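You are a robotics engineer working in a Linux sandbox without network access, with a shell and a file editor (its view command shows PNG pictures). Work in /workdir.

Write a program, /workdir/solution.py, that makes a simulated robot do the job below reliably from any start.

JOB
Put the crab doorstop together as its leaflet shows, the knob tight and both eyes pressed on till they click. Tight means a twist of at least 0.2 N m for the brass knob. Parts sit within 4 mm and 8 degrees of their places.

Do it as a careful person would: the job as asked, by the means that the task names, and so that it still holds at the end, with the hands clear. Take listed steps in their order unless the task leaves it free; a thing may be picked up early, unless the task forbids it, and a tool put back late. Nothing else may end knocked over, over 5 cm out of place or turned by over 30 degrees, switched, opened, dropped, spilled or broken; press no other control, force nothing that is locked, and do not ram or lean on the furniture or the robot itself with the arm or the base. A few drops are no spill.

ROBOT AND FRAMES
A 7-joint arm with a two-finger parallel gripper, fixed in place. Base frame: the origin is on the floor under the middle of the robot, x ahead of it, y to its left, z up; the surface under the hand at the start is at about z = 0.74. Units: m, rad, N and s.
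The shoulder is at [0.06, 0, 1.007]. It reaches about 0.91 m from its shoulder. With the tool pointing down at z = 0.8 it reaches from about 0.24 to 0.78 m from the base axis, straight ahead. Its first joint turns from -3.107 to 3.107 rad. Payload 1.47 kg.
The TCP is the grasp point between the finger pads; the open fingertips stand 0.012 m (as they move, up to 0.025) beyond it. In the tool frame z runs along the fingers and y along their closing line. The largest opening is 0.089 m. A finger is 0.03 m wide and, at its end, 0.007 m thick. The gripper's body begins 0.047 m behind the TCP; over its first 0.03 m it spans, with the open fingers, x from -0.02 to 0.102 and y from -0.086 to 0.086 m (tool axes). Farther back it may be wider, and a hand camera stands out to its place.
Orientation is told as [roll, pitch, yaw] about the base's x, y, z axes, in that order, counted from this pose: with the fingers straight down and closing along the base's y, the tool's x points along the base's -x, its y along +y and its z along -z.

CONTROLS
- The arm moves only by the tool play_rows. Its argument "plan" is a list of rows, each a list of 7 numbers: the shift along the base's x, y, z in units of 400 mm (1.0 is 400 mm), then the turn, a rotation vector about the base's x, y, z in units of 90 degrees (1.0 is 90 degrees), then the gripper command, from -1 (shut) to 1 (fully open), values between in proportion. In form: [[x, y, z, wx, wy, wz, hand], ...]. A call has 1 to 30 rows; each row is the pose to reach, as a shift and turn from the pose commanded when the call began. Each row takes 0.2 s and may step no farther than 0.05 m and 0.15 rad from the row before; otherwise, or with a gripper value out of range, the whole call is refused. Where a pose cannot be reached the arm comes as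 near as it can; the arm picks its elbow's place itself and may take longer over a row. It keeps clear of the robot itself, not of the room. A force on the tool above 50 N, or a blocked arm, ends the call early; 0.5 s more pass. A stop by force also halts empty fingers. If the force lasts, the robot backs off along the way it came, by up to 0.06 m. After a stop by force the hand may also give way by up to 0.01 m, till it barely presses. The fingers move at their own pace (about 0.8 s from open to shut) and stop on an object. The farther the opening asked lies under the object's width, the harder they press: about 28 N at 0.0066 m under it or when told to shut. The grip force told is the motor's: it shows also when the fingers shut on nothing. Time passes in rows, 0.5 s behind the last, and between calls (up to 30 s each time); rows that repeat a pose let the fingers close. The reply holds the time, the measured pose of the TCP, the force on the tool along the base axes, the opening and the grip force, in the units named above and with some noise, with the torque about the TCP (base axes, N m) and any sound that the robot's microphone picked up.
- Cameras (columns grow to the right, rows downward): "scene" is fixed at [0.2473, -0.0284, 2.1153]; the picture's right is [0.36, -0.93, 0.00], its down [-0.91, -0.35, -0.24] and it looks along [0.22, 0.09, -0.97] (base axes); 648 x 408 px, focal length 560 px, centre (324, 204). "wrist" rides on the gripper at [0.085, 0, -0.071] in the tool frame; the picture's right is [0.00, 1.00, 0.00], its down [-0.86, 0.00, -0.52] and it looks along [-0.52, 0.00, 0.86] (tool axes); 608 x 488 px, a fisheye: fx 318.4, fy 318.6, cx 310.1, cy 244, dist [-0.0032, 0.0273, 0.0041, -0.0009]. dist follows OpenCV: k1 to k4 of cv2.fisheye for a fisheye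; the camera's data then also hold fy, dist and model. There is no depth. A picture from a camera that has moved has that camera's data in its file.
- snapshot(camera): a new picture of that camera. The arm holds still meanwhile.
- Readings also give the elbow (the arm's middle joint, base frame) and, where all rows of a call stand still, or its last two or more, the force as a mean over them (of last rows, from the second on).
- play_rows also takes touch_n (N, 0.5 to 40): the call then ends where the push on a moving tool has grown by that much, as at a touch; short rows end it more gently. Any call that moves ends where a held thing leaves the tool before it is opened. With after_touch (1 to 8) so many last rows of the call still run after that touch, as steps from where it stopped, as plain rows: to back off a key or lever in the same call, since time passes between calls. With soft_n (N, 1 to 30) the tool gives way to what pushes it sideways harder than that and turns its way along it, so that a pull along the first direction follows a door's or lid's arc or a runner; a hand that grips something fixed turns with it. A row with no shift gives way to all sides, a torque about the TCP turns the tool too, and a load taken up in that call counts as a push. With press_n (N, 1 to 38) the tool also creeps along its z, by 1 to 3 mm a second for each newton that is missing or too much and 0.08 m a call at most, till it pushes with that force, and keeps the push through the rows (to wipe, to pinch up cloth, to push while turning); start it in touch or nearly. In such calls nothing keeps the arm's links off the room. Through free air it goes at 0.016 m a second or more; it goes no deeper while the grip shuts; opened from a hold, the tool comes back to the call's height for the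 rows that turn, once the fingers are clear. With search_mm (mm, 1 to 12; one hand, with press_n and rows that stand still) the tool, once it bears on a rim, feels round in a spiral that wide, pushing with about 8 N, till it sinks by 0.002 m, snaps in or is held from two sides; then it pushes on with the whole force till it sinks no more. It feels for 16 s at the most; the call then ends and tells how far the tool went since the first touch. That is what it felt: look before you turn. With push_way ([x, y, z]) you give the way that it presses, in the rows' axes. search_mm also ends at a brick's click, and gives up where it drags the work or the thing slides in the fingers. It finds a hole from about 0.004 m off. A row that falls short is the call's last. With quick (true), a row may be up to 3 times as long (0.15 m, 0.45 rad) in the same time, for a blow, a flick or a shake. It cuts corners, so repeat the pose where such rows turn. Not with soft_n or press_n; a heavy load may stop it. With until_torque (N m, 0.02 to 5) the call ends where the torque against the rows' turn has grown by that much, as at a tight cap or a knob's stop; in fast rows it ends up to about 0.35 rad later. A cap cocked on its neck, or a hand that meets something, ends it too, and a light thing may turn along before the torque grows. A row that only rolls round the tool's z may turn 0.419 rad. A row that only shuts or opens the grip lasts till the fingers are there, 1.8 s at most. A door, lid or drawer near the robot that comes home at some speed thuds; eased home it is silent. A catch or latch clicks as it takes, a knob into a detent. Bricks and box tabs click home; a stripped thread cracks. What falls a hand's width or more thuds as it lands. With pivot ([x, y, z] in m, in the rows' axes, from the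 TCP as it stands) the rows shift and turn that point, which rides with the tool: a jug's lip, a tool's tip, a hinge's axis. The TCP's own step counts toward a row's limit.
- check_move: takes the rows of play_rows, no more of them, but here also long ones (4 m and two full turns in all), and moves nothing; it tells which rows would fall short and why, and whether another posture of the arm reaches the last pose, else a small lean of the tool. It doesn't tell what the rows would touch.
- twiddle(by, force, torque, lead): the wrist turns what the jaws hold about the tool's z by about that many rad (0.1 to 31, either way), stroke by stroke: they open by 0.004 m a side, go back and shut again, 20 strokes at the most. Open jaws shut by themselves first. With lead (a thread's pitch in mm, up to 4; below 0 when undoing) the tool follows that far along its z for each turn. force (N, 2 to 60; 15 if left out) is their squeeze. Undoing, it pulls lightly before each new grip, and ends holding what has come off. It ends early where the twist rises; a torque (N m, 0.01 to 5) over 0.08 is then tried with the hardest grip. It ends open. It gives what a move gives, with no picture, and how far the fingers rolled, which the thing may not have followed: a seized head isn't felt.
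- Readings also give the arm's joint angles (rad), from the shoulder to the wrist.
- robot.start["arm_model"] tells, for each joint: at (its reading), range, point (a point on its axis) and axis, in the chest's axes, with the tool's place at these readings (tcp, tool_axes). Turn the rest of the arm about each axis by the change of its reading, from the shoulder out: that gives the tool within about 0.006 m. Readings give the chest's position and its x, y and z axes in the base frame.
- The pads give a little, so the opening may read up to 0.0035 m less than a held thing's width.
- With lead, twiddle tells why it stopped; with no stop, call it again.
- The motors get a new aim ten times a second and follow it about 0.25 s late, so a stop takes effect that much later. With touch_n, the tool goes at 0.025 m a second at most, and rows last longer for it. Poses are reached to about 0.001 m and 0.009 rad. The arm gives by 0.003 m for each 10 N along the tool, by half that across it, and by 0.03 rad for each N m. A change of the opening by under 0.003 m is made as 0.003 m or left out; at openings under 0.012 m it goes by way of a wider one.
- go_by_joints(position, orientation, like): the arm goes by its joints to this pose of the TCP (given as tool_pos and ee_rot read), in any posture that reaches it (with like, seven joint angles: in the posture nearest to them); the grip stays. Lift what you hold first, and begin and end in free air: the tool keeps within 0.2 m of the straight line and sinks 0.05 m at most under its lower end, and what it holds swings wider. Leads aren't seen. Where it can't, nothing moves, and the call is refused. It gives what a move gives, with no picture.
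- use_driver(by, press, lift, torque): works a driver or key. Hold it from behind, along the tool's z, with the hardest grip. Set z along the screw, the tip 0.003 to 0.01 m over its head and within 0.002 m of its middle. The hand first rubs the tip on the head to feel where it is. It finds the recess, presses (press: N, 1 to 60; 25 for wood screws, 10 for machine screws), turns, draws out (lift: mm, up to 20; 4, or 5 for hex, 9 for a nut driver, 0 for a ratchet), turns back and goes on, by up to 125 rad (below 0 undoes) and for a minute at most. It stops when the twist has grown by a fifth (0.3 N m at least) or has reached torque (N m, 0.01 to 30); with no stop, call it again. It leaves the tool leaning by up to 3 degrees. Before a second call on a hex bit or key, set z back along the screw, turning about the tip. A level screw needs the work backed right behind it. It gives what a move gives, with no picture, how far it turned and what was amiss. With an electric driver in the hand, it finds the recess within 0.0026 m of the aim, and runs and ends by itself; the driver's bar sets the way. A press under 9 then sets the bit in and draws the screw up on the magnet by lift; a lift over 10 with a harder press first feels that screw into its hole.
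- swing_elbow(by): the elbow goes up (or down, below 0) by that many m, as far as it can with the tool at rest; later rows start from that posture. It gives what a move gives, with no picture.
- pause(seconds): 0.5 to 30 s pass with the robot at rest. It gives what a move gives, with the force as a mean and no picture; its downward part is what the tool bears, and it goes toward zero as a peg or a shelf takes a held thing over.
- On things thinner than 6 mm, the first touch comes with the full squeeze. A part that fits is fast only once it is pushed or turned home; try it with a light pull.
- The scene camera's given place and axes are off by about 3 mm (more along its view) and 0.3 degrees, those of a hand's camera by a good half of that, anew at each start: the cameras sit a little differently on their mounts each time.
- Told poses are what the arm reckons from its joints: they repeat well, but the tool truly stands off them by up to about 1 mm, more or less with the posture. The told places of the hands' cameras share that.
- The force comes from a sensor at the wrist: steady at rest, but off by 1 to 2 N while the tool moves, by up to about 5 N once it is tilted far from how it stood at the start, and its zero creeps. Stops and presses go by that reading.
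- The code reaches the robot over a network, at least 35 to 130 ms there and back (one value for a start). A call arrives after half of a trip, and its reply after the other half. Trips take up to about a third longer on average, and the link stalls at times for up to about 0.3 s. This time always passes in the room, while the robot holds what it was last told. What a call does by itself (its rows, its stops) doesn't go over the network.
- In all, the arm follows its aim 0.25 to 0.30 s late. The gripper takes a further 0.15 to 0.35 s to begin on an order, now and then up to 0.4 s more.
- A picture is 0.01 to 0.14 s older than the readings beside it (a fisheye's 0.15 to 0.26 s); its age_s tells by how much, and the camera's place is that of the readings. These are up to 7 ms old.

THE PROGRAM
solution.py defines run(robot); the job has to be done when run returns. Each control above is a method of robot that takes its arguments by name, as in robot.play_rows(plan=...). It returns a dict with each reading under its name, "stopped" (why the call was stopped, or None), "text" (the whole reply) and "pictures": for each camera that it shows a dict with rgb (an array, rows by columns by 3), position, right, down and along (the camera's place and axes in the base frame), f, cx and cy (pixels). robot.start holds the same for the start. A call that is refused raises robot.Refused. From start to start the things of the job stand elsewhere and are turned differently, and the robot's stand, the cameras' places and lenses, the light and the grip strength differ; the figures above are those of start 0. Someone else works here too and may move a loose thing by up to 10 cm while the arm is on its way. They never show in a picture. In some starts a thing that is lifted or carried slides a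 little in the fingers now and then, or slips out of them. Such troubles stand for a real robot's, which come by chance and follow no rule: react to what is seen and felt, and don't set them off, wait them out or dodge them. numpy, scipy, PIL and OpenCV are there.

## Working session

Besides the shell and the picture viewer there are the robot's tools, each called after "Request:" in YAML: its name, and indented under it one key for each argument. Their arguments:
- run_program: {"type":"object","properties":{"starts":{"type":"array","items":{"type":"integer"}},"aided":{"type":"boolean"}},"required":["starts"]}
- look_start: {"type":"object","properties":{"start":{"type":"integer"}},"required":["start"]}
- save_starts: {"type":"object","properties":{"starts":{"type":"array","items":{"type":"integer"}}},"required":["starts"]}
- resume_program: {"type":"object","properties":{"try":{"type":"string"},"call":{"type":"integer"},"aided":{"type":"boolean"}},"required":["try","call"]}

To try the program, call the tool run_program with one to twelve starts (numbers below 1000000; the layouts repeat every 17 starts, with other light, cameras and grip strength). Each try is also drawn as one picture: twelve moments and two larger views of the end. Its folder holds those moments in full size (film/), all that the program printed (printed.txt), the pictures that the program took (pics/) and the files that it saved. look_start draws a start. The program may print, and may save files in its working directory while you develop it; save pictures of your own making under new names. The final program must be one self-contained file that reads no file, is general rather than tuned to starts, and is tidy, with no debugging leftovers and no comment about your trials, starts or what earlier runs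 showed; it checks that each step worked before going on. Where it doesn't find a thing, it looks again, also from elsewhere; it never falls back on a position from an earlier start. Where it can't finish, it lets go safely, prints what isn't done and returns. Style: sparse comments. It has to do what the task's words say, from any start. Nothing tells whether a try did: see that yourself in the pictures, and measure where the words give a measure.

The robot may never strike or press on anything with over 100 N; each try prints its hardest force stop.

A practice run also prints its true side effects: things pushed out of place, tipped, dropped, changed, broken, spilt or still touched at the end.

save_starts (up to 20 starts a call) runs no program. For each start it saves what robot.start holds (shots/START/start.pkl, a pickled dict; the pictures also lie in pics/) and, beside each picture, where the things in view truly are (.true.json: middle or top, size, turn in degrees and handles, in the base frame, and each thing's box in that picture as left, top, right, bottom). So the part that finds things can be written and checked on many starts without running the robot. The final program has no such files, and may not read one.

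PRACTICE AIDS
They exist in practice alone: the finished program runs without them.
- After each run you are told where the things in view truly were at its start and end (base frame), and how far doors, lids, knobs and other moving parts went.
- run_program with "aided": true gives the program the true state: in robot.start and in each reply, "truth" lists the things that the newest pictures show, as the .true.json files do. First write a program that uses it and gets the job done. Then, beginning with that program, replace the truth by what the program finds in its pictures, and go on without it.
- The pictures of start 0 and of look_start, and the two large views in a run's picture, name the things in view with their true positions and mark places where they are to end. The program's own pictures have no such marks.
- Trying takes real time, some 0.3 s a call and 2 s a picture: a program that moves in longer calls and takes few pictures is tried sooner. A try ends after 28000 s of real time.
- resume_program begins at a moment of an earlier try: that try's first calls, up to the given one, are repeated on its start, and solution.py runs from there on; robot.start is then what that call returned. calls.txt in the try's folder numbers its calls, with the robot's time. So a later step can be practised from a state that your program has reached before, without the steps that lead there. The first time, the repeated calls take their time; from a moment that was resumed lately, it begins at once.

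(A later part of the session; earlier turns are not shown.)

```bash
cd /workdir && cat src/a_geo.py
```

```text
"""Puts the crab doorstop together, guided by the wrist camera and the force sensor.

Lengths are in mm and angles in degrees. Poses are 4 x 4 matrices in the base frame, with
heights counted from the table top.
"""
import contextlib
import functools
import itertools
import math
import re

import cv2
import numpy as np
from numpy.linalg import inv, norm
from scipy.optimize import least_squares
from scipy.spatial import ConvexHull
from scipy.spatial.transform import Rotation

TABLE = 740.0
DEG = math.pi / 180


class Trouble(Exception):
    """A step did not work."""


class Caught(Trouble):
    """A part did not give to a light pull."""


# ---------------------------------------------------------------- geometry

def pose(x=0.0, y=0.0, z=0.0, rx=0.0, ry=0.0, rz=0.0):
    return poses(np.array([[x, y, z, rx, ry, rz]], float))[0]


def poses(steps):
    out = np.tile(np.eye(4), (len(steps), 1, 1))
    out[:, :3, :3] = Rotation.from_rotvec(steps[:, 3:] * DEG).as_matrix()
    out[:, :3, 3] = steps[:, :3]
    return out


def moved(frame, points):
    return np.asarray(points, float) @ frame[:3, :3].T + frame[:3, 3]


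def raised(frame, height):
    return pose(z=height) @ frame


def backed(tool, distance):
    return tool @ pose(z=-distance)


def nudged(frame, centre, steps):
    """The pose after each of these shifts and turns about a point of its own, along the base's axes."""
    about = pose(*moved(frame, centre))
    return about @ poses(steps) @ inv(about) @ frame


def heading(frame):
    return math.atan2(frame[1, 0], frame[0, 0]) / DEG


def tilt(frame):
    return math.acos(np.clip(frame[2, 2], -1, 1)) / DEG


def levelled(frame):
    return pose(*frame[:2, 3], rz=heading(frame))


def apart(a, b):
    """Distance and angle between two poses."""
    return norm(a[:3, 3] - b[:3, 3]), Rotation.from_matrix(a[:3, :3].T @ b[:3, :3]).magnitude() / DEG


def ring(a, b, z, count=16, at=(0, 0)):
    t = np.arange(count) * 2 * math.pi / count
    return np.c_[at[0] + a * np.cos(t), at[1] + b * np.sin(t), np.full(count, float(z))]


def square(half, z):
    return np.array([[half, -half, z], [half, half, z], [-half, half, z], [-half, -half, z]], float)


def box(xs, ys, zs):
    return np.array(list(itertools.product(xs, ys, zs)), float)


def turned(profile, count=16, at=(0, 0)):
    return np.vstack([ring(r, r, z, count, at) for r, z in profile])


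def slab(outline, half):
    return np.array([(x, y, z) for x, z in outline for y in (-half, half)], float)


class Shape:
    """A union of convex pieces, with the edges that a camera can see on it."""

    def __init__(self, pieces, rims=(), crease=25, floor=-99):
        hulls = [ConvexHull(piece) for piece in pieces]
        self.corners = [hull.points[hull.vertices] for hull in hulls]
        self.planes = [np.unique(hull.equations.round(5), axis=0) for hull in hulls]
        every = np.vstack(self.corners)
        self.middle = (every.min(0) + every.max(0)) / 2
        self.radius = norm(every - self.middle, axis=1).max()
        edges, cloud = [], [every]
        for k, hull in enumerate(hulls):
            own = np.vstack([self.cut(*edge) for edge in self.hull_edges(hull)])
            centres = own[:, :2].mean(1)
            cloud.append(centres)
            keep = centres[:, 2] > floor
            for other in self.planes[:k] + self.planes[k + 1:]:
                keep &= (centres @ other[:, :3].T + other[:, 3]).max(1) > 0.05
            edges.append(own[keep])
        for rim, up in rims:
            normal = np.array([0.0, 0.0, up])
            edges += [self.cut(a, b, normal, normal) for a, b in zip(rim, np.roll(rim, -1, 0))]
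        edges = np.vstack(edges)
        self.ends, self.faces = edges[:, :2], edges[:, 2:]
        bend = (self.faces[:, 0] * self.faces[:, 1]).sum(1)
        self.smooth = (bend > math.cos(crease * DEG)) & (bend < 1)
        cloud = np.vstack(cloud)
        self.cloud = cloud[np.unique((cloud / 4).round(), axis=0, return_index=True)[1]]

    @staticmethod
    def hull_edges(hull):
        normals = hull.equations[:, :3]
        for i, neighbours in enumerate(hull.neighbors):
            for k, j in enumerate(neighbours):
                if i < j and normals[i] @ normals[j] < 0.9999:
                    yield *hull.points[np.delete(hull.simplices[i], k)], normals[i], normals[j]

    @staticmethod
    def cut(a, b, face, other_face):
        stops = np.linspace(a, b, math.ceil(norm(b - a) / 6.5) + 1)
        return np.array([(p, q, face, other_face) for p, q in zip(stops, stops[1:])])

    def distance(self, points):
        """Signed distance, a little short near corners."""
        points = np.insert(points, 3, 1, axis=-1).T
        return np.min([(planes @ points).max(0) for planes in self.planes], 0)

    def hides(self, points, eye, margin):
        hidden = np.zeros(len(points), bool)
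        for plane in self.planes:
            room = margin - points @ plane[:, :3].T - plane[:, 3]
            rate = (eye - points) @ plane[:, :3].T + 1e-12
            t = room / rate
            hidden |= np.where(rate < 0, t, 0).max(1, initial=0) < np.where(rate > 0, t, 1).min(1, initial=1)
        return hidden


class Thing:
    def __init__(self, kind, frame, shape=None):
        self.kind, self.pose = kind, frame
        self.shape = shape or shape_of(kind)
        self.seat = None

    @property
    def middle(self):
        return moved(self.pose, self.shape.middle)

    @property
    def cloud(self):
        return moved(self.pose, self.shape.cloud)

    @property
    def bottom(self):
        return self.cloud[:, 2].min()

    def at(self, frame):
        return Thing(self.kind, frame, self.shape)

    def distance(self, points):
        return self.shape.distance(moved(inv(self.pose), points))


def clearance(things, others, enough=30.0):
    """The smallest gap between two groups of things."""
    least = enough
    for a, b in itertools.product(things, others):
        if norm(a.middle - b.middle) < a.shape.radius + b.shape.radius + least:
            least = min(least, b.distance(a.cloud).min(), a.distance(b.cloud).min())
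    return least


# ---------------------------------------------------------------- the parts and the hand

PLATE = 16.0
PEG_TOP = 28.9
STUD_TOP = 70.0
EYE_HEIGHT = 25.3
THREAD_PITCH = 1.25
RAIL = 22.0
PIN_PITCH = 35.0
PEGS = [('leg', 59, -23, -25), ('leg', 67, 1, 2), ('leg', 57, 25, 28),
        ('paddle', 33, 40, 60), ('pincer', 34, -40, -62)]
LIMB_SEATS = [(kind, pose(side * x, y, PLATE, rz=way if side > 0 else 180 - way))
              for kind, x, y, way in PEGS for side in (1, -1)]
SHELL_SEAT = pose(z=30)
KNOB_SEAT = pose(z=55)
EYE_SEATS = [pose(side * 17, -42, 42.8) for side in (1, -1)]
ROUND = ('knob', 'eye')

# Thickness, then the side view in convex pieces, from the middle of the hub's underside.
LIMBS = {
    'leg': (12, [[(8, 0), (31.5, 0), (30, 14), (8, 14)],
                 [(31.5, 0), (52.5, 21.3), (51.9, 38.7), (30, 14)],
                 [(52.5, 21.3), (68.3, 7.9), (80.8, 13.8), (58.4, 37.1), (51.9, 38.7)],
                 [(68.3, 7.9), (78.5, -16), (84, -16), (80.8, 13.8)]]),
    'paddle': (12, [[(8, 0), (31, 0), (30.8, 13.8), (8, 13.8)],
                    [(31, 0), (38.3, 3.6), (38.7, 17.4), (30.8, 13.8)],
                    [(38.3, 3.6), (50, -16), (67.5, -16), (81.1, 2.3), (77.3, 21.1), (71.4, 26.6),
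                     (52.4, 28.7), (38.7, 17.4)]]),
    'pincer': (14, [[(8, 0), (27.1, 0), (34.3, 13.8), (8, 13.8)],
                    [(27.1, 0), (40.1, -16), (59.4, -16), (83.8, -5.4), (83.3, 8.4), (70.4, 18.5),
                     (34.3, 13.8)],
                    [(83.8, -5.4), (103.9, 13.4), (83.3, 8.4)],
                    [(34.3, 13.8), (70.4, 18.5), (81, 31.7), (83.7, 45.6), (53.8, 41.2)],
                    [(81, 31.7), (101.6, 29.3), (83.7, 45.6)]]),
}
SHELL_OUTLINE = [(0, -57), (33, -54.4), (60.6, -42.5), (82.3, -15.5), (81.9, 8.2), (63.9, 36),
                 (35.9, 55), (0, 57.9)]

# How a part can rest on the table, the upright pose first.
ON_ITS_SIDE = [pose(z=8.2, ry=1.4) @ pose(rx=side * 90) for side in (1, -1)]
RESTS = {'leg': [pose(z=1.5, ry=-10.5), *ON_ITS_SIDE], 'paddle': [pose(z=2.1, ry=-15.4), *ON_ITS_SIDE],
         'pincer': [pose(z=16), *ON_ITS_SIDE], 'shell': [pose()],
         'knob': [pose(), pose(z=15.5, rx=90), pose(z=23, rx=180)], 'eye': [pose(), pose(z=5.9, rx=84)]}


def unlike(kind, a, b):
    """Whether two poses of a part differ much, its symmetry aside."""
    return a[:3, 2] @ b[:3, 2] < 0.9 or (kind not in ROUND and a[:3, 0] @ b[:3, 0] < 0.9)


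def rested(part):
    """The part in the resting pose that it is close to, if any, and never under the table."""
    frame = raised(part.pose, max(0, -part.bottom))
    if part.kind in ROUND:
        frame = frame @ pose(rz=math.atan2(-frame[2, 0], frame[2, 1]) / DEG)
    for rest in RESTS[part.kind]:
        level = pose(rz=heading(frame)) @ rest
        shift = moved(frame, part.shape.middle) - moved(level, part.shape.middle)
        if abs(shift[2]) < 2.5 and apart(level, frame)[1] < (10 if part.kind in ROUND else 4):
            return part.at(pose(*shift[:2]) @ level)
    return part.at(frame)


@functools.cache
def shape_of(kind):
    if kind in LIMBS:
        thickness, pieces = LIMBS[kind]
        hub = box((-8, 8), (-8, 8), (0, 14))
        return Shape([hub] + [slab(piece, thickness / 2) for piece in pieces],
                     [(square(4.35, 14), 1), (square(4.35, 0), -1)])
    if kind == 'belly':
        peg = np.vstack([square(4.05, 0), square(4.05, 10.3), square(2.85, PEG_TOP - PLATE)])
        return Shape([np.vstack([ring(80, 56, 0, 20), ring(80, 56, PLATE, 20)]),
                      turned([(4, PLATE), (4, 68), (3, STUD_TOP)]),
                      turned([(3, PLATE), (3, 43)], at=(0, 30))]
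                     + [moved(seat, peg) for _, seat in LIMB_SEATS], crease=40, floor=PLATE - 1)
    if kind == 'shell':
        edge = [(s * x, y, z) for x, y in SHELL_OUTLINE for s in (1, -1) for z in (0, 4)]
        pieces = [np.vstack([edge, ring(40, 32, 11)]),
                  np.vstack([ring(26, 19.1, 10, 24), ring(26, 19.1, 21.9, 24), ring(22, 16, 25, 24)])]
        for s in (1, -1):
            pieces += [np.array([(s * x, y, z) for x, y in ((103, -8.5), (78, -3), (78, -18.5))
                                 for z in (0, 4)]),
                       turned([(6.3, 5), (6.3, 11.5)], 12, (s * 17, -42)),
                       turned([(2.2, 11.5), (2.2, 20.5)], 12, (s * 17, -42))]
        return Shape(pieces, [(ring(4.45, 4.45, 25, 12), 1), (ring(3.55, 3.55, 11.1, 8, (0, 30)), 1)], 35)
    if kind == 'knob':
        head = turned([(15.6, 4), (15.6, 17), (11, 21.2), (5.5, 22.5), (1, 23)], 24)
        rims = [(ring(4, 4, 0, 8), -1), (ring(15.6, 15.6, 17, 24), 1)]
        return Shape([turned([(10, 0), (10, 4)], 12), head], rims, 120)
    if kind == 'eye':
        ball = [(7.85 * math.cos(a * DEG), 17.3 + 7.85 * math.sin(a * DEG)) for a in np.linspace(-50, 84, 10)]
        return Shape([turned([(6.3, 0), (6.3, 12)], 20), turned(ball, 20)], crease=120)
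    if kind == 'board':
        return Shape([box((-15, 111), (-88, 88), (0, 6)), box((-11, 10), (-88, 88), (0, RAIL))]
                     + [turned([(2.5, RAIL), (2.5, 30)], 8, (0, PIN_PITCH * k)) for k in range(-2, 3)])
    return Shape([np.vstack([box((0, 190), (-212, 212), (0,)), box((154,), (-212, 212), (267,))])])


FINGERS_DOWN = pose(ry=180)
CAMERA_MOUNT = np.array([[0, -0.8554, -0.518, 85.4], [1, 0, 0, 0], [0, -0.518, 0.8554, -70.5], [0, 0, 0, 1]])
FULL_OPENING = 89.0


def fingertip(gap):
    """How far the fingertips stand beyond the TCP."""
    return 23.5 - 11.5 * ((gap - 8) / 81) ** 2


@functools.cache
def hand_shapes(gap):
    """The fingers and the gripper's body at this opening."""
    inner, tip = gap / 2, fingertip(gap)
    finger = np.vstack([box((-15, 15), (inner, inner + thick), (tip - back,))
                        for back, thick in ((0, 7), (18, 13), (45, 17))])
    knuckle = np.vstack([box((-17, 17), (inner + 3, inner + 20), (tip - 40,)),
                         box((-20, 20), (inner + 3, inner + 44), (-47,))])
    fingers = Shape([piece * (1, side, 1) for piece in (finger, knuckle) for side in (1, -1)])
    wide = max(inner + 44, 62)
    body = Shape([box((-20, 20), (-wide, wide), (-77, -47)), box((20, 102), (-28, 28), (-120, -47)),
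                  box((-45, 45), (-62, 62), (-150, -77)), box((-55, 55), (-55, 55), (-300, -150))])
    return fingers, body


def hand(tool, gap):
    return [Thing('hand', tool, shape) for shape in hand_shapes(round(gap))]
```

```bash
cd /workdir && ls runs/038_start311 runs/038_start311/film && sed -n 340,500p runs/038_start311/calls.txt | cut -c1-200 | head -170; cat runs/038_start311/printed.txt
```

```text
runs/038_start311:
calls.txt
film
film.png
pics
printed.txt
solution.py

runs/038_start311/film:
00_0s.png
01_34s.png
02_69s.png
03_121s.png
04_169s.png
05_234s.png
06_321s.png
07_444s.png
08_695s.png
09_946s.png
10_1124s.png
11_1288s.png
340 474.2 s play_rows
341 477.2 s play_rows
342 480.1 s play_rows
343 492.6 s play_rows
344 494.7 s play_rows
345 495.9 s play_rows
346 497.2 s pause
347 497.3 s snapshot
348 497.9 s check_move
349 501.6 s play_rows
350 503.0 s pause
351 503.0 s snapshot
352 504.1 s play_rows
353 506.5 s play_rows
354 508.0 s play_rows
355 509.4 s play_rows
356 509.4 s check_move
357 512.6 s play_rows
358 513.9 s pause
359 514.0 s snapshot
360 515.1 s play_rows
361 516.8 s play_rows
362 517.8 s play_rows
363 520.5 s play_rows
364 574.6 s twiddle
365 577.0 s twiddle
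366 578.0 s play_rows
367 578.8 s play_rows
368 579.9 s pause
369 581.7 s play_rows
370 583.8 s play_rows
371 585.7 s play_rows
372 585.7 s check_move
373 588.5 s play_rows
374 589.9 s pause
375 590.0 s snapshot
376 590.1 s check_move
377 592.6 s play_rows
378 594.0 s pause
379 594.0 s snapshot
380 594.2 s check_move
381 596.1 s play_rows
382 597.4 s pause
383 597.5 s snapshot
384 597.9 s check_move
385 602.1 s play_rows
386 603.5 s pause
387 603.6 s snapshot
388 603.7 s check_move
389 607.8 s play_rows
390 609.2 s pause
391 609.2 s snapshot
392 609.4 s check_move
393 612.7 s play_rows
394 614.1 s pause
395 614.2 s snapshot
396 620.0 s check_move
397 621.9 s play_rows
398 623.2 s pause
399 623.3 s snapshot
400 624.4 s play_rows
401 625.3 s play_rows
402 626.4 s play_rows
403 628.8 s play_rows
404 630.4 s play_rows
405 695.0 s twiddle
406 761.2 s twiddle
407 802.4 s twiddle
408 803.8 s play_rows
409 804.9 s play_rows
410 805.8 s play_rows
411 807.2 s play_rows
412 808.3 s play_rows
413 809.4 s pause
414 810.7 s play_rows
415 812.3 s play_rows
416 812.4 s check_move
417 815.1 s play_rows
418 816.5 s pause
419 816.7 s snapshot
420 816.9 s check_move
421 818.8 s play_rows
422 820.1 s pause
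423 820.2 s snapshot
424 820.3 s check_move
425 822.2 s play_rows
426 823.6 s pause
427 823.6 s snapshot
428 824.4 s check_move
429 827.1 s play_rows
430 828.5 s pause
431 828.5 s snapshot
432 829.7 s play_rows
433 830.6 s play_rows
434 831.6 s play_rows
435 833.9 s play_rows
436 835.5 s play_rows
437 836.5 s play_rows
438 837.5 s play_rows
439 838.9 s play_rows
440 840.2 s play_rows
441 841.2 s pause
442 842.6 s play_rows
443 844.1 s play_rows
444 844.2 s check_move
445 847.1 s play_rows
446 848.4 s pause
447 848.5 s snapshot
448 848.6 s check_move
449 850.5 s play_rows
450 854.2 s go_by_joints
451 854.3 s check_move
452 855.7 s play_rows
453 857.0 s pause
454 857.1 s snapshot
455 857.2 s check_move
456 859.0 s play_rows
457 860.3 s pause
458 860.4 s snapshot
459 861.0 s check_move
460 863.1 s play_rows
461 864.5 s pause
462 864.5 s snapshot
463 865.6 s play_rows
464 866.5 s play_rows
465 868.9 s play_rows
466 870.5 s play_rows
467 871.8 s play_rows
468 871.9 s check_move
469 873.4 s play_rows
470 874.8 s pause
471 874.9 s snapshot
472 876.0 s play_rows
473 877.0 s play_rows
474 877.9 s play_rows
475 880.7 s play_rows
476 946.3 s twiddle
477 1009.5 s twiddle
478 1045.7 s twiddle
479 1047.2 s play_rows
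480 1048.5 s play_rows
481 1049.9 s pause
482 1049.9 s snapshot
483 1052.2 s check_move
484 1054.2 s play_rows
485 1055.6 s pause
486 1055.6 s snapshot
487 1056.7 s play_rows
488 1057.7 s play_rows
489 1058.6 s play_rows
490 1061.0 s play_rows
491 1062.4 s play_rows
492 1063.7 s play_rows
493 1063.8 s check_move
494 1065.8 s play_rows
495 1066.8 s pause
496 1068.4 s play_rows
497 1070.1 s play_rows
498 1072.1 s play_rows
499 1072.1 s check_move
500 1074.5 s play_rows
The crab doorstop is together.
```

```bash
cd /workdir && cat src/b_see.py
```

```text
# ---------------------------------------------------------------- seeing

# log(red / green) and log(blue / green), less those of the table's wood
COLOURS = {'wood': (0.03, -0.05), 'belly': (-0.145, 0.17), 'paper': (-0.22, 0.36), 'shell': (-0.32, -0.15),
           'knob': (0.07, -0.75), 'leg': (-0.62, 0.75), 'paddle': (0.42, -0.55), 'pincer': (0.8, 0.17),
           'teal': (-0.8, 0.2)}
GLOSSY = {'paddle': (0.34, -0.1), 'pincer': (0.45, 0.2), 'shell': (-0.28, 0.02)}
LABEL = {name: k for k, name in enumerate([*COLOURS, 'eye', 'shade'])}
LOOKS_AS_BIG_AS = {'leg': 1500, 'paddle': 1800, 'pincer': 2500, 'shell': 14000, 'knob': 800, 'eye': 280}
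GRIPPER_ROW = 432


def log_colour(rgb):
    level = np.log(cv2.GaussianBlur(rgb.astype(np.float32), (0, 0), 0.8) + 6)
    return np.dstack([level[..., 0] - level[..., 1], level[..., 2] - level[..., 1], level[..., 1]])


class View:
    """One picture of the wrist camera."""

    def __init__(self, picture, gap, wood, mount_error):
        self.rgb = picture['rgb']
        self.told = np.eye(4)
        axes = np.array([picture['right'], picture['down'], picture['along']], float).T
        self.told[:3, :3] = Rotation.from_matrix(axes).as_matrix()
        self.told[:3, 3] = np.array(picture['position']) * 1000 - (0, 0, TABLE)
        self.frame = self.told @ mount_error
        self.tool = self.told @ inv(CAMERA_MOUNT)
        self.fingers = hand(self.tool, gap)[0]
        self.load = []
        self.focal = np.array([picture['f'], picture['fy']])
        self.centre = np.array([picture['cx'], picture['cy']])
        self.bend = np.r_[picture['dist'][::-1], 1]
        self.size = np.array(self.rgb.shape[1::-1])
        colour = log_colour(self.rgb)
        chroma = colour[..., :2] - wood
        misfit = [((chroma - c) ** 2).sum(-1) for c in np.float32([*COLOURS.values(), *GLOSSY.values()])]
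        self.labels = np.array([LABEL[name] for name in (*COLOURS, *GLOSSY)])[np.argmin(misfit, 0)]
        woody = colour[..., 2][self.labels == LABEL['wood']]
        level = np.percentile(woody if woody.size > 2000 else colour[..., 2], 70)
        self.dark = dark = level - colour[..., 2]
        grey = np.isin(self.labels, (LABEL['belly'], LABEL['paper']))
        shade = (grey & (dark > 0.6)) | ((self.labels == LABEL['wood']) & (dark > 0.8))
        blackness = dark + 1.2 * (chroma[..., 1] - chroma[..., 0])
        peak = cv2.dilate(cv2.erode(np.where(shade, blackness, 0), np.ones((3, 3))), np.ones((19, 19)))
        self.labels[shade] = LABEL['shade']
        self.labels[shade & (peak > 1.3) & (np.maximum(dark, blackness) > 0.55 * np.minimum(peak, 2))] = LABEL['eye']
        self.image = cv2.GaussianBlur(self.rgb.astype(np.float32), (0, 0), 0.6) * np.float32(110 / np.exp(level))

    @property
    def eye(self):
        return self.frame[:3, 3]

    def project(self, points):
        local = (points - self.eye) @ self.frame[:3, :3]
        side = np.hypot(local[..., 0], local[..., 1]) + 1e-9
        angle = np.arctan2(side, local[..., 2])
        return local[..., :2] * (angle * np.polyval(self.bend, angle ** 2) / side)[..., None] * self.focal + self.centre

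    def unproject(self, pixels, height):
        flat = (np.asarray(pixels, float) - self.centre) / self.focal
        angle = radius = norm(flat, axis=-1, keepdims=True) + 1e-9
        for _ in range(8):
            angle = radius / np.polyval(self.bend, angle ** 2)
        ray = np.concatenate([flat * np.sin(angle) / radius, np.cos(angle)], -1) @ self.frame[:3, :3].T
        return self.eye + ray * (height - self.eye[2]) / np.minimum(ray[..., 2:], -1e-3)

    def within(self, pixels, border=4):
        return ((pixels > border).all(-1) & (pixels[..., 0] < self.size[0] - 1 - border)
                & (pixels[..., 1] < GRIPPER_ROW) & (norm(pixels - self.centre, axis=-1) < 340))

    def coloured(self, kind):
        """Where the picture has the kind's colour. In shadow, the belly is as grey as paper."""
        return (self.labels == LABEL.get(kind, 0)) | ((self.labels == LABEL['paper']) & (kind == 'belly'))

    def lookup(self, layer, pixels):
        index = np.clip(pixels.round().astype(int), 0, self.size - 1)
        return layer[index[..., 1], index[..., 0]]

    def silhouette(self, things, origin=(0, 0), size=None):
        mask = np.zeros((self.size if size is None else size)[::-1], np.uint8)
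        for thing in things:
            for corners in [thing.shape.cloud] if thing.kind == 'leaflet' else thing.shape.corners:
                pixels = np.int32((self.project(moved(thing.pose, corners)) - origin) * 8)
                cv2.fillConvexPoly(mask, cv2.convexHull(pixels), 1, shift=3)
        return mask

    def hidden(self, points, things, margin):
        hidden = np.zeros(len(points), bool)
        rays = points - self.eye
        length = norm(rays, axis=1)
        for thing in things:
            to_middle = thing.middle - self.eye
            along = np.clip(rays @ to_middle / length ** 2, 0, 1)
            near = ~hidden & (norm(rays * along[:, None] - to_middle, axis=1) < thing.shape.radius + 2)
            if near.any():
                back = inv(thing.pose)
                hidden[near] = thing.shape.hides(moved(back, points[near]), moved(back, self.eye), margin)
        return hidden

    def edges(self, thing, others):
        """The ends of the thing's edges that show here, in its own frame."""
        shape = thing.shape
        sight = moved(inv(thing.pose), self.eye) - shape.ends.mean(1)
        facing = (shape.faces @ (sight / norm(sight, axis=1)[:, None])[..., None])[..., 0]
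        ends = shape.ends[np.where(shape.smooth, facing.prod(1) < 0,
                                   (facing.max(1) > 0.05) & (abs(facing - 0.02).min(1) > 0.04))]
        pixels = self.project(moved(thing.pose, ends))
        ends = ends[self.within(pixels).all(1) & (norm(pixels[:, 0] - pixels[:, 1], axis=1) > 1.5)]
        probes = moved(thing.pose, np.array([[0.8, 0.2], [0.2, 0.8]]) @ ends).reshape(-1, 3)
        hidden = self.hidden(probes, [thing], -0.2) | self.hidden(probes, [self.fingers, *others], 0.6)
        return ends[~hidden.reshape(-1, 2).any(1)]

    def across(self, ends):
        """Unit normals and lengths of edges, in the picture."""
        pixels = self.project(ends)
        way = pixels[:, 1] - pixels[:, 0]
        length = norm(way, axis=1) + 1e-9
        return way[:, ::-1] * (-1, 1) / length[:, None], length

    def measure(self, ends, reach):
        """Where the picture has each edge, within reach pixels: point, normal, weight, offset."""
        normal, length = self.across(ends)
        t = np.linspace(0.15, 0.85, 5)
        pixels = self.project(np.c_[1 - t, t] @ ends)
        steps = np.arange(-reach - 1, reach + 1.01, 0.25)
        grid = np.float32(pixels[:, :, None] + normal[:, None, None] * steps[:, None]).reshape(-1, len(steps), 2)
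        profile = cv2.remap(self.image, grid, None, cv2.INTER_CUBIC, borderMode=cv2.BORDER_REPLICATE)
        profile = profile.reshape(len(ends), len(t), -1, 3).mean(1)
        slope, steps = norm(profile[:, 4:] - profile[:, :-4], axis=2), steps[3:-3]
        before, here, after = slope[:, :-2], slope[:, 1:-1], slope[:, 2:]
        merit = ((here > before) & (here >= after)) * here * np.exp(-0.5 * (steps / (0.8 * reach)) ** 2)
        best = np.arange(len(ends)), merit.argmax(1)
        a, b, c = before[best], here[best], after[best]
        found = merit[best] > 2
        offset = steps[best[1]] + found * 0.125 * (a - c) / np.minimum(a - 2 * b + c, -1e-6)
        weight = found * np.sqrt(np.minimum(length, 12) / 12) * b / (b + 8)
        return pixels[:, 2] + normal * offset[:, None], normal, weight, np.where(found & (b > 3), offset, 99)

    def structure(self):
        dx, dy = (cv2.Sobel(self.image, cv2.CV_32F, k, 1 - k) / 8 for k in (1, 0))
        return cv2.GaussianBlur(np.dstack([(dx * dx).sum(2), (dx * dy).sum(2), (dy * dy).sum(2)]), (0, 0), 1.3)

    def shows(self, thing, others):
        """The share of the thing's edges that are there, and of its outline that has its colour."""
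        ends = self.edges(thing, others)
        if len(ends) < 6:
            return 0.0, 0.0
        edges = np.mean(abs(self.measure(moved(thing.pose, ends), 2)[3]) < 1.1)
        inside = np.argwhere(cv2.erode(self.silhouette([thing])[:GRIPPER_ROW], np.ones((3, 3))))[:, ::-1]
        inside = inside[::len(inside) // 300 + 1]
        inside = inside[~self.hidden(self.unproject(inside, thing.middle[2]), [self.fingers, *others], 1)]
        colour = np.mean(self.lookup(self.coloured(thing.kind), inside)) if len(inside) else 0.0
        return float(edges), float(colour)

    def bore(self, thing):
        """A knob's outline is alike either way up: 1 if its dark bore bears this pose out, -1 if it belies it."""
        if thing.kind != 'knob':
            return 0
        scale = self.focal[0] / norm(thing.middle - self.eye)
        spots = np.vstack([ring(r, r, 0, 1 + 3 * r) for r in range(0, 12, 2)])[:, :2]
        spots = self.project(thing.middle) + scale * spots
        around = self.lookup(self.dark, spots[:, None] + scale * ring(6.5, 6.5, 0, 10)[:, :2])
        depth = self.lookup(self.dark, spots) - np.percentile(around, 85, axis=1)
        mouth = thing.pose[:3, 3]
        facing = thing.pose[:3, 2] @ (mouth - self.eye) / norm(mouth - self.eye)
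        if depth.max() < 0.8:
            return -1 if facing > 0.7 else 0
        return 1 if facing > 0 and norm(spots[depth.argmax()] - self.project(mouth)) < 5 * scale else -1


def fit(views, thing, others, place, spread, reaches, guess=None):
    """Least squares on edges. place(x) gives the thing's pose in each view; spread is x's prior."""
    x = np.zeros(len(spread)) if guess is None else guess
    for reach in reaches:
        seen = []
        for k, (view, frame) in enumerate(zip(views, place(x))):
            ends = view.edges(thing.at(frame), others)
            if len(ends):
                seen.append((k, ends.mean(1), *view.measure(moved(frame, ends), reach)[:3]))
        if not seen:
            break

        def errors(y):
            frames = place(y)
            return np.concatenate([((views[k].project(moved(frames[k], points)) - pixels) * normal).sum(1) * weight
                                   for k, points, pixels, normal, weight in seen]) / 0.25

        error = errors(x)
        slope = np.array([(errors(x + step) - error) / 0.01 for step in np.eye(len(x)) * 0.01]).T
        change = np.zeros(len(x))
        for _ in range(8):
            trust = 1 / (1 + ((error + slope @ change) / max(1, reach / 2)) ** 2)
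            change = -np.linalg.solve((slope.T * trust) @ slope + np.diag(spread ** -2.0),
                                      (slope.T * trust) @ error + x / spread ** 2)
        x = x + change
    return x


def search(view, thing, others, about, spread):
    """The offset, in the frame about, that brings the thing's edges best onto the picture's."""
    ends = moved(thing.pose, view.edges(thing, others))
    best = np.zeros((1, 6))
    if len(ends) < 6:
        return best[0]
    ends = ends[::len(ends) // 120 + 1]
    nx, ny = view.across(ends)[0].T
    points = moved(inv(about), ends.mean(1))
    draws = np.random.default_rng(0).normal(size=(1500, 6))
    for scale in (1, 0.3, 0.1):
        offsets = np.vstack([best, np.resize(best, draws.shape) + draws * spread * scale])
        frames = about @ poses(offsets)
        pixels = view.project(points @ frames[:, :3, :3].transpose(0, 2, 1) + frames[:, None, :3, 3])
        xx, xy, yy = np.moveaxis(view.lookup(view.structure, pixels), -1, 0)
        across = np.maximum(xx * nx ** 2 + 2 * xy * nx * ny + yy * ny ** 2, 0)
        strength = np.maximum(np.sqrt(across) - np.sqrt(np.maximum(xx + yy - across, 0)), 0)
        merit = (strength / (strength + 4)).mean(1) - 0.004 * ((offsets / spread) ** 2).sum(1)
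        best = offsets[np.argsort(-merit)[:10]]
    return best[0]


def locate(view, thing, others, spread, about=None):
    """The thing, at the pose near its present one that matches the picture."""
    spread = np.array(spread, float)
    if about is None:
        about = pose(*thing.middle, rz=heading(thing.pose))
    local = inv(about) @ thing.pose

    def place(x):
        return [about @ pose(*x) @ local]

    guess = search(view, thing, others, about, spread)
    return thing.at(place(fit([view], thing, others, place, spread, (4, 2.5, 1.5, 1.5), guess))[0])


def recognise(view, thing, others, spreads, about=None):
    """The thing as this picture has it, sought ever more widely; None if it is not there."""
    merit, best = 0.4 if thing.kind in ROUND else 0.48, None
    for spread in spreads:
        found = locate(view, thing, others, spread, about)
        edges, colour = view.shows(found, others)
        if colour > 0.35 and edges > merit + 0.1 and view.bore(found) >= 0:
            merit, best = edges, found
        if merit > 0.75:
            break
    return best


def match(view, mask, thing, pixel, reach):
    """Slides the thing's silhouette over a mask, about a pixel: the best score and its pose."""
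    frame = pose(*(view.unproject(pixel, thing.middle[2]) - thing.middle)) @ thing.pose
    thing = thing.at(frame)
    outline = view.project(moved(frame, np.vstack(thing.shape.corners)))
    origin = np.floor(outline.min(0)).astype(int) - 6
    size = np.ceil(outline.max(0)).astype(int) + 7 - origin
    inner = view.silhouette([thing], origin, size)
    border = cv2.dilate(inner, np.ones((9, 9))) - cv2.dilate(inner, np.ones((3, 3)))
    template = np.float32(inner / inner.sum() - 0.7 * border / border.sum())
    shift = np.float32([[1, 0, reach - origin[0]], [0, 1, reach - origin[1]]])
    scores = cv2.matchTemplate(cv2.warpAffine(mask, shift, tuple(size + 2 * reach)), template, cv2.TM_CCORR)
    _, score, _, corner = cv2.minMaxLoc(scores)
    pixel = pixel + np.array(corner) - reach
    return score, pixel, pose(*(view.unproject(pixel, thing.middle[2]) - thing.middle)) @ frame


def spot(view, kind, rest, others):
    """Every thing of this kind that a picture from above shows in this resting pose, with its score."""
    covered = cv2.dilate(view.silhouette([view.fingers, *view.load]), np.ones((13, 13)))
    covered |= view.silhouette([t for t in others if t.kind in (kind, 'leaflet') or kind == 'eye'])
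    mask = np.float32(view.coloured(kind) & (covered == 0))
    mask[GRIPPER_ROW:] = 0
    shape = shape_of(kind)
    guesses = [Thing(kind, pose(rz=yaw) @ rest) for yaw in ([0] if kind in ROUND else range(0, 360, 10))]
    left = cv2.morphologyEx(np.uint8(mask), cv2.MORPH_OPEN, np.ones((4, 4)))
    found = []
    for _ in range(25):
        count, blobs, stats, centres = cv2.connectedComponentsWithStats(left)
        if count < 2:
            break
        k = 1 + stats[1:, cv2.CC_STAT_AREA].argmax()
        blob, pixel = blobs == k, centres[k]
        left[blob] = 0
        where = view.unproject(pixel, 15)
        radius = shape.radius * view.focal[0] / norm(where - view.eye)
        if not on_bench(where) or not 0.06 < blob.sum() / radius ** 2 < 4:
            continue
        for reach in (0.5, 0.15):
            tried = sorted((match(view, mask, guess, pixel, int(reach * radius) + 2) for guess in guesses),
                           key=lambda result: -result[0])
            pixel = tried[0][1]
        rivals = []
        for score, _, frame in tried:
            if score > max(0.45, tried[0][0] - 0.2) and all(apart(frame, r)[1] > 60 for _, r in rivals):
                rivals.append((score, frame))
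        ranked = []
        for score, frame in rivals[:3]:
            thing = locate(view, Thing(kind, frame), others, (2.5, 2.5, 0.01, 0.01, 0.01, 4))
            edges, colour = view.shows(thing, others)
            ranked.append((min(edges, colour + 0.2) + 0.3 * score, thing))
        merit, thing = max(ranked, key=lambda result: result[0], default=(0, None))
        if merit > 0.82:
            found.append((merit, thing))
            taken = cv2.dilate(view.silhouette([thing]), np.ones((5, 5))) > 0
            mask[taken] = 0
            left[taken] = 0
            if (blob & taken).any():
                left[blob & ~taken] = 1
    return found


def evidence(view, kind, others):
    """Per pixel: 1 where the kind's colour is not accounted for, -1 where it cannot be, else near 0."""
    alike = view.silhouette([t for t in others if t.kind in (kind, 'leaflet')])
    layer = np.where(view.labels == LABEL[kind], 1.0 - cv2.dilate(alike, np.ones((3, 3))),
                     0.7 * view.silhouette([t for t in others if t.kind != 'board']) - 1)
    blind = cv2.dilate(view.silhouette([view.fingers, *view.load]), np.ones((13, 13))) > 0
    blind |= ~view.within(np.dstack(np.meshgrid(*map(np.arange, view.size))))
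    return np.float32(np.where(blind, 0, layer))


def patches(view, kind, others):
    """Where a picture has unaccounted patches of the kind's colour, and how odd they would be for the part."""
    mask = cv2.morphologyEx(np.uint8(evidence(view, kind, others) > 0.5), cv2.MORPH_OPEN, np.ones((4, 4)))
    count, blobs, stats, centres = cv2.connectedComponentsWithStats(mask)
    for k in range(1, count):
        place = view.unproject(centres[k], 15)
        size = stats[k, cv2.CC_STAT_AREA] * (norm(place - view.eye) / view.focal[0]) ** 2 / LOOKS_AS_BIG_AS[kind]
        if on_bench(place) and 0.1 < size < 4:
            paleness = max(0, 1.3 - np.median(view.dark[blobs == k])) if kind == 'eye' else 0
            yield place, abs(math.log(size)) + 5 * paleness


def likely_poses(views, layers, kind, near):
    """Poses in which a part near this place would show its colour where the pictures have it."""
    def support(places):
        return np.mean([view.lookup(layer, view.project(places)) for view, layer in zip(views, layers)], 0)

    def score(frames):
        placed = points @ frames[:, :3, :3].transpose(0, 2, 1) + frames[:, None, :3, 3]
        return support(placed).mean(1) + 0.05 * np.minimum(placed[..., 2].min(1) + 1, 0)

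    shape, rng = shape_of(kind), np.random.default_rng(0)
    reach = shape.radius + 16
    room = np.mgrid[-reach:reach:3, -reach:reach:3, 2:80:3].reshape(3, -1).T + (*near[:2], 0)
    room = room[support(room) > 0.6]
    if len(room) < 10:
        return
    points = shape.middle + rng.uniform(-1, 1, (60000, 3)) * np.ptp(shape.cloud, axis=0) / 2
    points = points[abs(shape.distance(points) + 1) < 0.6][:150]
    centre = points.mean(0)
    families = [(np.array([pose(rz=yaw) @ rest for yaw in range(0, 360, 10)]), np.array([1, 1, 0, 0, 0, 1]), 2)
                for rest in RESTS[kind]]
    # Colour says little of how a round part is turned, so all turns of it are kept.
    draws, keep, turn = (200, 40, 0) if kind in ROUND else (5000, 8, 2)
    families.append((poses(np.c_[np.zeros((draws, 3)), Rotation.random(draws, 0).as_rotvec() / DEG]), np.ones(6), keep))
    for frames, free, count in families:
        frames[:, :3, 3] += (room.mean(0) - frames[:, :3, :3] @ centre - frames[:, :3, 3]) * free[:3]
        frames = frames[np.argsort(-score(frames))[:6 * count]]
        for scale in (6, 6, 4, 4, 3, 3, 2, 2, 1, 1):
            steps = np.vstack([np.zeros(6), rng.normal(size=(40, 6))]) * free * scale * np.repeat((1, turn), 3)
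            trials = np.array([nudged(frame, centre, steps) for frame in frames])
            frames = trials[np.arange(len(frames)), score(trials.reshape(-1, 4, 4)).reshape(len(frames), -1).argmax(1)]
        rivals = []
        for frame in frames[np.argsort(-score(frames))]:
            possible = kind != 'shell' or tilt(frame) < 60
            if possible and len(rivals) < count and all(unlike(kind, frame, rival) for rival in rivals):
                rivals.append(frame)
                yield frame, free


def seek(views, kind, near, others):
    """A part that lies about in any way, from several pictures of it; None if it is not there."""
    def overlap(view, layer, thing):
        inside = view.silhouette([thing]) > 0
        around = cv2.dilate(np.uint8(inside), np.ones((15, 15))) > inside
        hits = (layer[inside] > 0.5).sum()
        return hits / (hits + 1 - layer[inside].clip(max=0).sum() + (layer[around] > 0.5).sum())

    def settle(frame, free):
        def place(x):
            return [nudged(frame, centre, x[None])[0]] * len(views)

        x = fit(views, Thing(kind, frame), others, place, free * (3, 3, 3, 6, 6, 6) + 0.01, (6, 4, 2.5, 1.5, 1.5))
        thing = Thing(kind, place(x)[0])
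        merits = [view.shows(thing, others)[0] + overlap(view, layer, thing) + 0.3 * view.bore(thing)
                  for view, layer in zip(views, layers) if len(view.edges(thing, others)) >= 6]
        return sum(merits) / max(2, len(merits)) / 2 + 0.02 * (free.sum() < 6), thing

    layers = [cv2.GaussianBlur(evidence(view, kind, others), (0, 0), 1.0) for view in views]
    centre, rng = shape_of(kind).middle, np.random.default_rng(0)
    ranked = [settle(frame, free) for frame, free in likely_poses(views, layers, kind, near)]
    for count in (3, 2, 1):
        ranked = sorted(ranked, key=lambda result: -result[0])[:count]
        for k, (_, thing) in enumerate(ranked):
            starts = nudged(thing.pose, centre, rng.normal(size=(5, 6)) * (1.5, 1.5, 3, 5, 5, 3))
            ranked[k] = max([ranked[k]] + [settle(start, np.ones(6)) for start in starts], key=lambda result: result[0])
    if not ranked or ranked[0][0] < 0.72:
        return None
    return rested(ranked[0][1])


def on_bench(point):
    return 250 < point[0] < 950 and -420 < point[1] < 475


# The table goes on to the left with other people's work, so the hand stays high there.
OFF_BENCH = Thing('other work', pose(), Shape([box((400, 900), (490, 600), (0, 120))]))


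class Ground:
    """A chart of where the table is bare or bears only known things."""
    CELL = 4
    SPOTS = np.moveaxis(np.mgrid[300:900:CELL, -440:520:CELL, 0:1], 0, -1)[:, :, 0]

    def __init__(self, views, things):
        known = np.zeros(self.SPOTS.shape[:2], bool)
        for view in views:
            covered = cv2.dilate(view.silhouette(things), np.ones((9, 9))) > 0
            pixels = view.project(self.SPOTS)
            known |= view.within(pixels) & view.lookup(covered | (view.labels == LABEL['wood']), pixels)
        self.known = cv2.medianBlur(np.uint8(known), 3)

    def cells(self, points):
        return ((points[..., :2] - self.SPOTS[0, 0, :2]) / self.CELL).round().astype(np.int32)

    def lookup(self, chart, points):
        cells = np.clip(self.cells(points), 0, np.array(chart.shape) - 1)
        return chart[cells[..., 0], cells[..., 1]]

    def gaps(self, things):
        """A chart of the distance to these things and to unknown ground."""
        free = self.known.copy()
        free[[0, -1]] = free[:, [0, -1]] = 0
        for thing in things:
            for corners in thing.shape.corners:
                cv2.fillConvexPoly(free, cv2.convexHull(self.cells(moved(thing.pose, corners))[:, ::-1]), 0)
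        return cv2.distanceTransform(free, cv2.DIST_L2, 5) * self.CELL


def find_leaflet(views):
    """The leaflet's stand, from the line where paper meets wood."""
    points = []
    for view in views:
        paper = cv2.erode(np.uint8(view.coloured('belly')), np.ones((5, 5)))
        rim = cv2.dilate(paper, np.ones((3, 3))) > paper
        rim &= cv2.dilate(np.uint8(view.labels == LABEL['wood']), np.ones((9, 9))) > 0
        pixels = np.argwhere(rim)[:, ::-1]
        points.append(view.unproject(pixels[view.within(pixels)], 0))
    points = np.vstack(points)
    points = points[(abs(points[:, 0] - 800) < 300) & (abs(points[:, 1]) < 450)]
    best = np.zeros((0, 3)), None
    for yaw in np.arange(-40, 40, 0.5):
        local = moved(pose(rz=-yaw), points)
        counts, stops = np.histogram(local[:, 0], np.arange(300, 1300, 1.5))
        line = local[abs(local[:, 0] - stops[np.convolve(counts, np.ones(3), 'same').argmax()] - 0.75) < 2.5]
        if len(line) > len(best[0]):
            best = line, yaw
    line, yaw = best
    if len(line) < 150:
        return None
    return Thing('leaflet', pose(rz=yaw) @ pose(np.median(line[:, 0]), np.percentile(line[:, 1], (2, 98)).mean()))


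def racked(part):
    return part.kind in LIMBS and tilt(part.pose) < 5 and abs(part.pose[2, 3] - RAIL) < 2.5


def find_boards(limbs, views, others):
    """The peg boards under these limbs. Where end pins are empty, the board's own edges decide."""
    boards = []
    while limbs:
        hubs = moved(inv(limbs[0].pose), [limb.pose[:3, 3] for limb in limbs])
        row = (abs(hubs[:, 0]) < 6 + 0.15 * abs(hubs[:, 1])) & (abs(hubs[:, 1]) < 4.4 * PIN_PITCH)
        group = [limb for limb, inside in zip(limbs, row) if inside]
        limbs = [limb for limb, inside in zip(limbs, row) if not inside]
        pins = (hubs[row, 1] / PIN_PITCH).round()
        hubs = np.array([limb.pose[:3, 3] for limb in group])
        way = np.mean([limb.pose[:3, 0] for limb in group], 0)
        way += 0.3 * np.cross((pins - pins.mean()) @ hubs, (0, 0, 1)) / PIN_PITCH
        frame = pose(*hubs.mean(0)[:2], rz=math.atan2(way[1], way[0]) / DEG)
        options = [Thing('board', frame @ pose(y=(middle - pins.mean()) * PIN_PITCH))
                   for middle in np.arange(pins.max() - 2, pins.min() + 3)]
        view = min(views, key=lambda v: norm(v.eye - frame[:3, 3]))
        boards += sorted(options, key=lambda board: -view.shows(board, others)[0])[:1]
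    return boards


def calibrate(views, belly):
    """The error of the camera's mounting, and the belly's pose, from views all round the belly."""
    def place(x):
        frame = belly.pose @ pose(x[6], x[7], rz=x[8])
        return [view.frame @ inv(view.told @ pose(*x[:6])) @ pose(*slack) @ frame
                for view, slack in zip(views, x[9:].reshape(-1, 3))]

    def errors(x):
        now = [view.project(moved(frame, marks)) for view, frame in zip(views, place(x))]
        return np.r_[np.ravel(now) - np.ravel(pixels), x / spread]

    spread = np.r_[2, 2, 3, 0.3, 0.3, 0.3, 5, 5, 3, np.full(3 * len(views), 0.3)]
    marks = ring(80, 56, PLATE, 8)
    pixels = [view.project(moved(locate(view, belly, [], (4, 4, 2, 0.2, 0.2, 2)).pose, marks)) for view in views]
    x = least_squares(errors, np.zeros(len(spread)), loss='soft_l1').x
    x = fit(views, belly, [], place, spread, (4, 3, 2, 1.5, 1.5), x)
    return pose(*x[:6]), belly.pose @ pose(x[6], x[7], rz=x[8])
```

```bash
cd /workdir && ls runs/038_start311/pics | grep png | tr '\n' ' '; cat dev/mont.py; cat dev/build.py; cat dev/dev.py; cat dev/res.py dev/prep.py
```

```text
000_scene.png 000_wrist.png 008_wrist.png 013_wrist.png 017_wrist.png 023_wrist.png 028_wrist.png 033_wrist.png 038_wrist.png 048_wrist.png 061_wrist.png 073_wrist.png 085_wrist.png 096_wrist.png 105_wrist.png 110_wrist.png 122_wrist.png 130_wrist.png 135_wrist.png 146_wrist.png 155_wrist.png 160_wrist.png 171_wrist.png 182_wrist.png 186_wrist.png 199_wrist.png 208_wrist.png 213_wrist.png 224_wrist.png 234_wrist.png 238_wrist.png 249_wrist.png 258_wrist.png 264_wrist.png 275_wrist.png 283_wrist.png 289_wrist.png 300_wrist.png 313_wrist.png 322_wrist.png 327_wrist.png 335_wrist.png 344_wrist.png 351_wrist.png 355_wrist.png 359_wrist.png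 367_wrist.png 377_wrist.png 393_wrist.png 397_wrist.png 405_wrist.png 422_wrist.png 426_wrist.png 430_wrist.png 434_wrist.png 439_wrist.png 443_wrist.png 447_wrist.png 470_wrist.png 474_wrist.png 478_wrist.png 482_wrist.png 499_wrist.png 506_wrist.png 510_wrist.png 514_wrist.png 523_wrist.png 536_wrist.png 540_wrist.png 557_wrist.png 561_wrist.png 565_wrist.png 569_wrist.png 573_wrist.png 577_wrist.png 581_wrist.png 593_wrist.png 604_wrist.png 611_wrist.png 615_wrist.png 619_wrist.png 631_wrist.png 642_wrist.png 652_wrist.png 668_wrist.png 672_wrist.png 683_wrist.png 700_wrist.png 707_wrist.png 711_wrist.png 715_wrist.png import sys,cv2,numpy as np
def mont(ims,out,cols=2,scale=1):
    ims=[cv2.resize(i,None,fx=scale,fy=scale,interpolation=cv2.INTER_CUBIC if scale>=1 else cv2.INTER_AREA) for i in ims]
    h=max(i.shape[0] for i in ims); w=max(i.shape[1] for i in ims)
    ims=[cv2.copyMakeBorder(i,0,h-i.shape[0],0,w-i.shape[1],cv2.BORDER_CONSTANT) for i in ims]
    while len(ims)%cols: ims.append(ims[0]*0)
    cv2.imwrite(out,np.vstack([np.hstack(ims[k:k+cols]) for k in range(0,len(ims),cols)]))
if __name__=='__main__':
    out,cols,scale=sys.argv[1],int(sys.argv[2]),float(sys.argv[3])
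    mont([cv2.imread(f) for f in sys.argv[4:]],out,cols,scale)
import sys
s=''.join(open('/workdir/src/'+f).read() for f in ('a_geo.py','b_see.py','c_arm.py','d_grip.py','e_job.py'))
for extra in sys.argv[1:]: s+='\n\n'+open(f'/workdir/dev/{extra}.py').read()
open('/workdir/solution.py','w').write(s); compile(s,'solution.py','exec'); print(len(s.split('\n')),'lines')
# dev logging: trace.txt, views.pkl
import pickle, time, traceback, os
np.set_printoptions(precision=2, suppress=True, linewidth=220)
_T = open('trace.txt', 'w') if not globals().get('OFFLINE') else None
_S = {'n': 0, 'job': None, 'depth': 0, 'clock': 0, 'calls': 0}
def say(*a):
    if _T: print(f"[{_S['calls']:3d} {_S['clock']:5.0f}]" + ' ' * _S['depth'], *a, file=_T, flush=True)
    else: print(*a)
def six(T): return np.r_[T[:3, 3], Rotation.from_matrix(T[:3, :3]).as_rotvec() / DEG]
def short(a):
    if isinstance(a, Thing): return f'{a.kind}{six(a.pose).round(1).tolist()}'.replace(' ', '')
    if isinstance(a, np.ndarray) and a.shape == (4, 4): return str(six(a).round(1).tolist()).replace(' ', '')
    if isinstance(a, Grip): return f'grip(w{a.width},awk{a.awkward:.0f},{short(a.pose)})'
    if isinstance(a, (str, int, bool)): return str(a)
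    if isinstance(a, float): return f'{a:.2f}'
    return ''
def traced(cls, name):
    f = getattr(cls, name)
    def g(self, *a, **k):
        say(name, *map(short, a)); _S['depth'] += 1
        try:
            r = f(self, *a, **k)
            if r is not None and short(r): say('->', short(r))
            return r
        except Trouble as e:
            if not hasattr(e, 'said'): e.said = 1; say('TROUBLE', e)
            raise
        finally: _S['depth'] -= 1
    setattr(cls, name, g)
for _n in TRACED if 'TRACED' in globals() else 'begin survey mount pick shift lower confirm tighten press_home recover set_down slide_crab look_round lose'.split():
    if hasattr(Job, _n): traced(Job, _n)
_look, _locate, _find_parts, _cal, _seek = Job.look, locate, Job.find_parts, calibrate, seek
def seek(views, kind, near, others):
    r = _seek(views, kind, near, others); say('seek', kind, near, 'v', getattr(views[0], 'n', ''), short(r) or 'NONE', r and np.array([tilt(r.pose), *[v.shows(r, others)[0] for v in views]])); return r
def _pack(t): return (t.kind, t.pose.copy(), t.seat) if t else None
def look(self, tool=None):
    v = _look(self, tool); v.n = _S['n']; _S['n'] += 1
    if _T:
        with open('views.pkl', 'ab') as f:
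            pickle.dump(dict(pic=_S['pic'], gap=self.arm.gap, wood=self.wood, err=self.mount_error, things=[_pack(t) for t in self.things()],
                             held=_pack(self.held), in_hand=self.in_hand, truth=_S.get('truth'), call=_S['calls'], joints=self.arm.reading['joint angles']), f)
    return v
Job.look = look
def locate(view, thing, others, spread, about=None, **k):
    r = _locate(view, thing, others, spread, about, **k)
    import sys
    who = sys._getframe(1).f_code.co_name
    if who == 'recognise': who = sys._getframe(2).f_code.co_name
    if who not in ('spot', 'still_there', 'calibrate', '<listcomp>'):
        ab = pose(*thing.pose[:3, 3], rz=heading(thing.pose)) if about is None else about
        say(f"v{getattr(view, 'n', '')} {who} {short(r)} d", six(inv(ab) @ r.pose @ inv(thing.pose) @ ab), 'shows', np.array(view.shows(r, others)), len(view.edges(r, others)))
    return r
def calibrate(views, belly):
    e, b = _cal(views, belly); say('mount error', six(e), 'belly', six(b)); return e, b
def find_parts(self, views):
    _find_parts(self, views); say('found', ' '.join(short(t) for t in self.things() if t.seat is None))
Job.find_parts = find_parts
_grip = Arm.grip
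def grip(self, opening):
    _grip(self, opening)
    if opening == 0: say('shut on %.1f' % self.gap)
Arm.grip = grip
class _Robot:
    def __init__(s, r): s._r = r; s.start = r.start; s.Refused = r.Refused
    def __getattr__(s, n):
        f = getattr(s._r, n)
        def g(**k):
            try: r = f(**k)
            except s.Refused as e: say('REFUSED', n, e); raise
            if n == 'check_move':
                if 'fall short' in r['text']: say('SHORT', r['text'][:150])
                return r
            _S['calls'] += 1; _S['clock'] = r.get('clock', _S['clock'])
            if n == 'snapshot': _S['pic'] = r['pictures'][k['camera']]; _S['truth'] = r.get('truth')
            extra = [l for l in r['text'].split('\n') if not l.startswith(('clock', 'tool_pos', 'ee_rot', 'ft_', 'finger_gap', 'grasp_force', 'joint', 'elbow', 'chest', 'mean force', 'taken', 'stops so far'))]
            opts = {a: b for a, b in k.items() if a not in ('plan', 'seconds', 'camera', 'position', 'orientation', 'like')}
            if n == 'go_by_joints': extra.append(str(r['joint angles']))
            if n == 'pause' and not extra: return r
            if extra or opts:
                say(n, opts, 'z %.1f' % (r['tool_pos'][2] * 1e3 - TABLE), 'F', np.array(r['ft_force']), 'Tz', r['ft_torque'][2], 'gap', r['finger_gap'], ' | '.join(extra).replace('the force on the tool changed by as much as was asked', 'touch').split('; the commanded pose')[0][:420])
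            j = r.get('joint angles') or r.get('joint_angles')
            if j is not None and abs(j[6]) > 3.05: say('J7', j)
            return r
        return g
_run = run
def run(robot):
    t = time.process_time()
    try: _run(_Robot(robot))
    except Exception:
        say(traceback.format_exc()); print(traceback.format_exc()[-600:])
    say('cpu', round(time.process_time() - t))
def restore(robot, run_, k=-1):
    import glob
    f = open(glob.glob(f'/workdir/runs/{run_}*')[0] + '/views.pkl', 'rb'); V = []
    try:
        while True: V.append(pickle.load(f))
    except EOFError: pass
    d = V[k]
    if 'finger_gap' not in robot.start: robot.start = robot.pause(seconds=0.5)
    j = Job(robot); j.wood, j.mount_error = d['wood'], d['err']; j.arm.opening = j.arm.gap
    for kind, T, seat in d['things']:
        t = Thing(kind, T)
        if kind == 'belly': j.belly = t
        elif kind == 'leaflet': j.leaflet = t
        elif kind == 'board': j.boards.append(t)
        else:
            j.parts.append(t)
            if seat is not None: t.seat = next(s for _, s in STEPS if np.allclose(s, seat))
    if d['held']:
        j.held = Thing(*d['held'][:2]); j.parts.append(j.held); j.in_hand = d['in_hand']; j.arm.opening = 0
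        j.hold = min(grips(j.held.kind), key=lambda g: (lambda a: a[0] + a[1])(apart(inv(g.pose), j.in_hand)))
    j.ground = Ground([View(x['pic'], x['gap'], j.wood, j.mount_error) for x in V[:3]], [Thing(a, b) for a, b, c in V[6]['things'] if a != 'leaflet'])
    return j
def tr(r, name):
    return [(t['centre'], t['yaw'], t['tilt']) for t in r.get('truth', []) if t['name'] == name]
# usage: prep.py run:view ... -> writes x.py and prints the call numbers
exec(open("/workdir/dev/lib.py").read())
import re
cases=[]
for a in sys.argv[1:]:
    run,k=a.split(':'); k=int(k); V=views(run)
    L=[l for l in open(f'/workdir/runs/{run}/calls.txt') if re.match(r'\s*\d+',l) and 'check_move' not in l]
    print(run,k,L[V[k]['call']-1].strip()[:80]); cases.append((run,k,V[k]['pic']['rgb'][100:110,100:110].tolist()))
open('/workdir/dev/x.py','w').write(f'''CASES = {cases!r}
def _run(robot):
    rgb = robot.start['pictures']['wrist']['rgb'][100:110, 100:110].astype(float)
    run_, k, _ = min(CASES, key=lambda c: abs(rgb - np.array(c[2])).mean()); say('case', run_, k)
    job = restore(robot, run_, k)
    try:
        job.assemble(); print('The crab doorstop is together.')
    except (Trouble, robot.Refused) as trouble:
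        print('Stopped:', trouble, [k for k, _ in job.open_steps()])
''')
```

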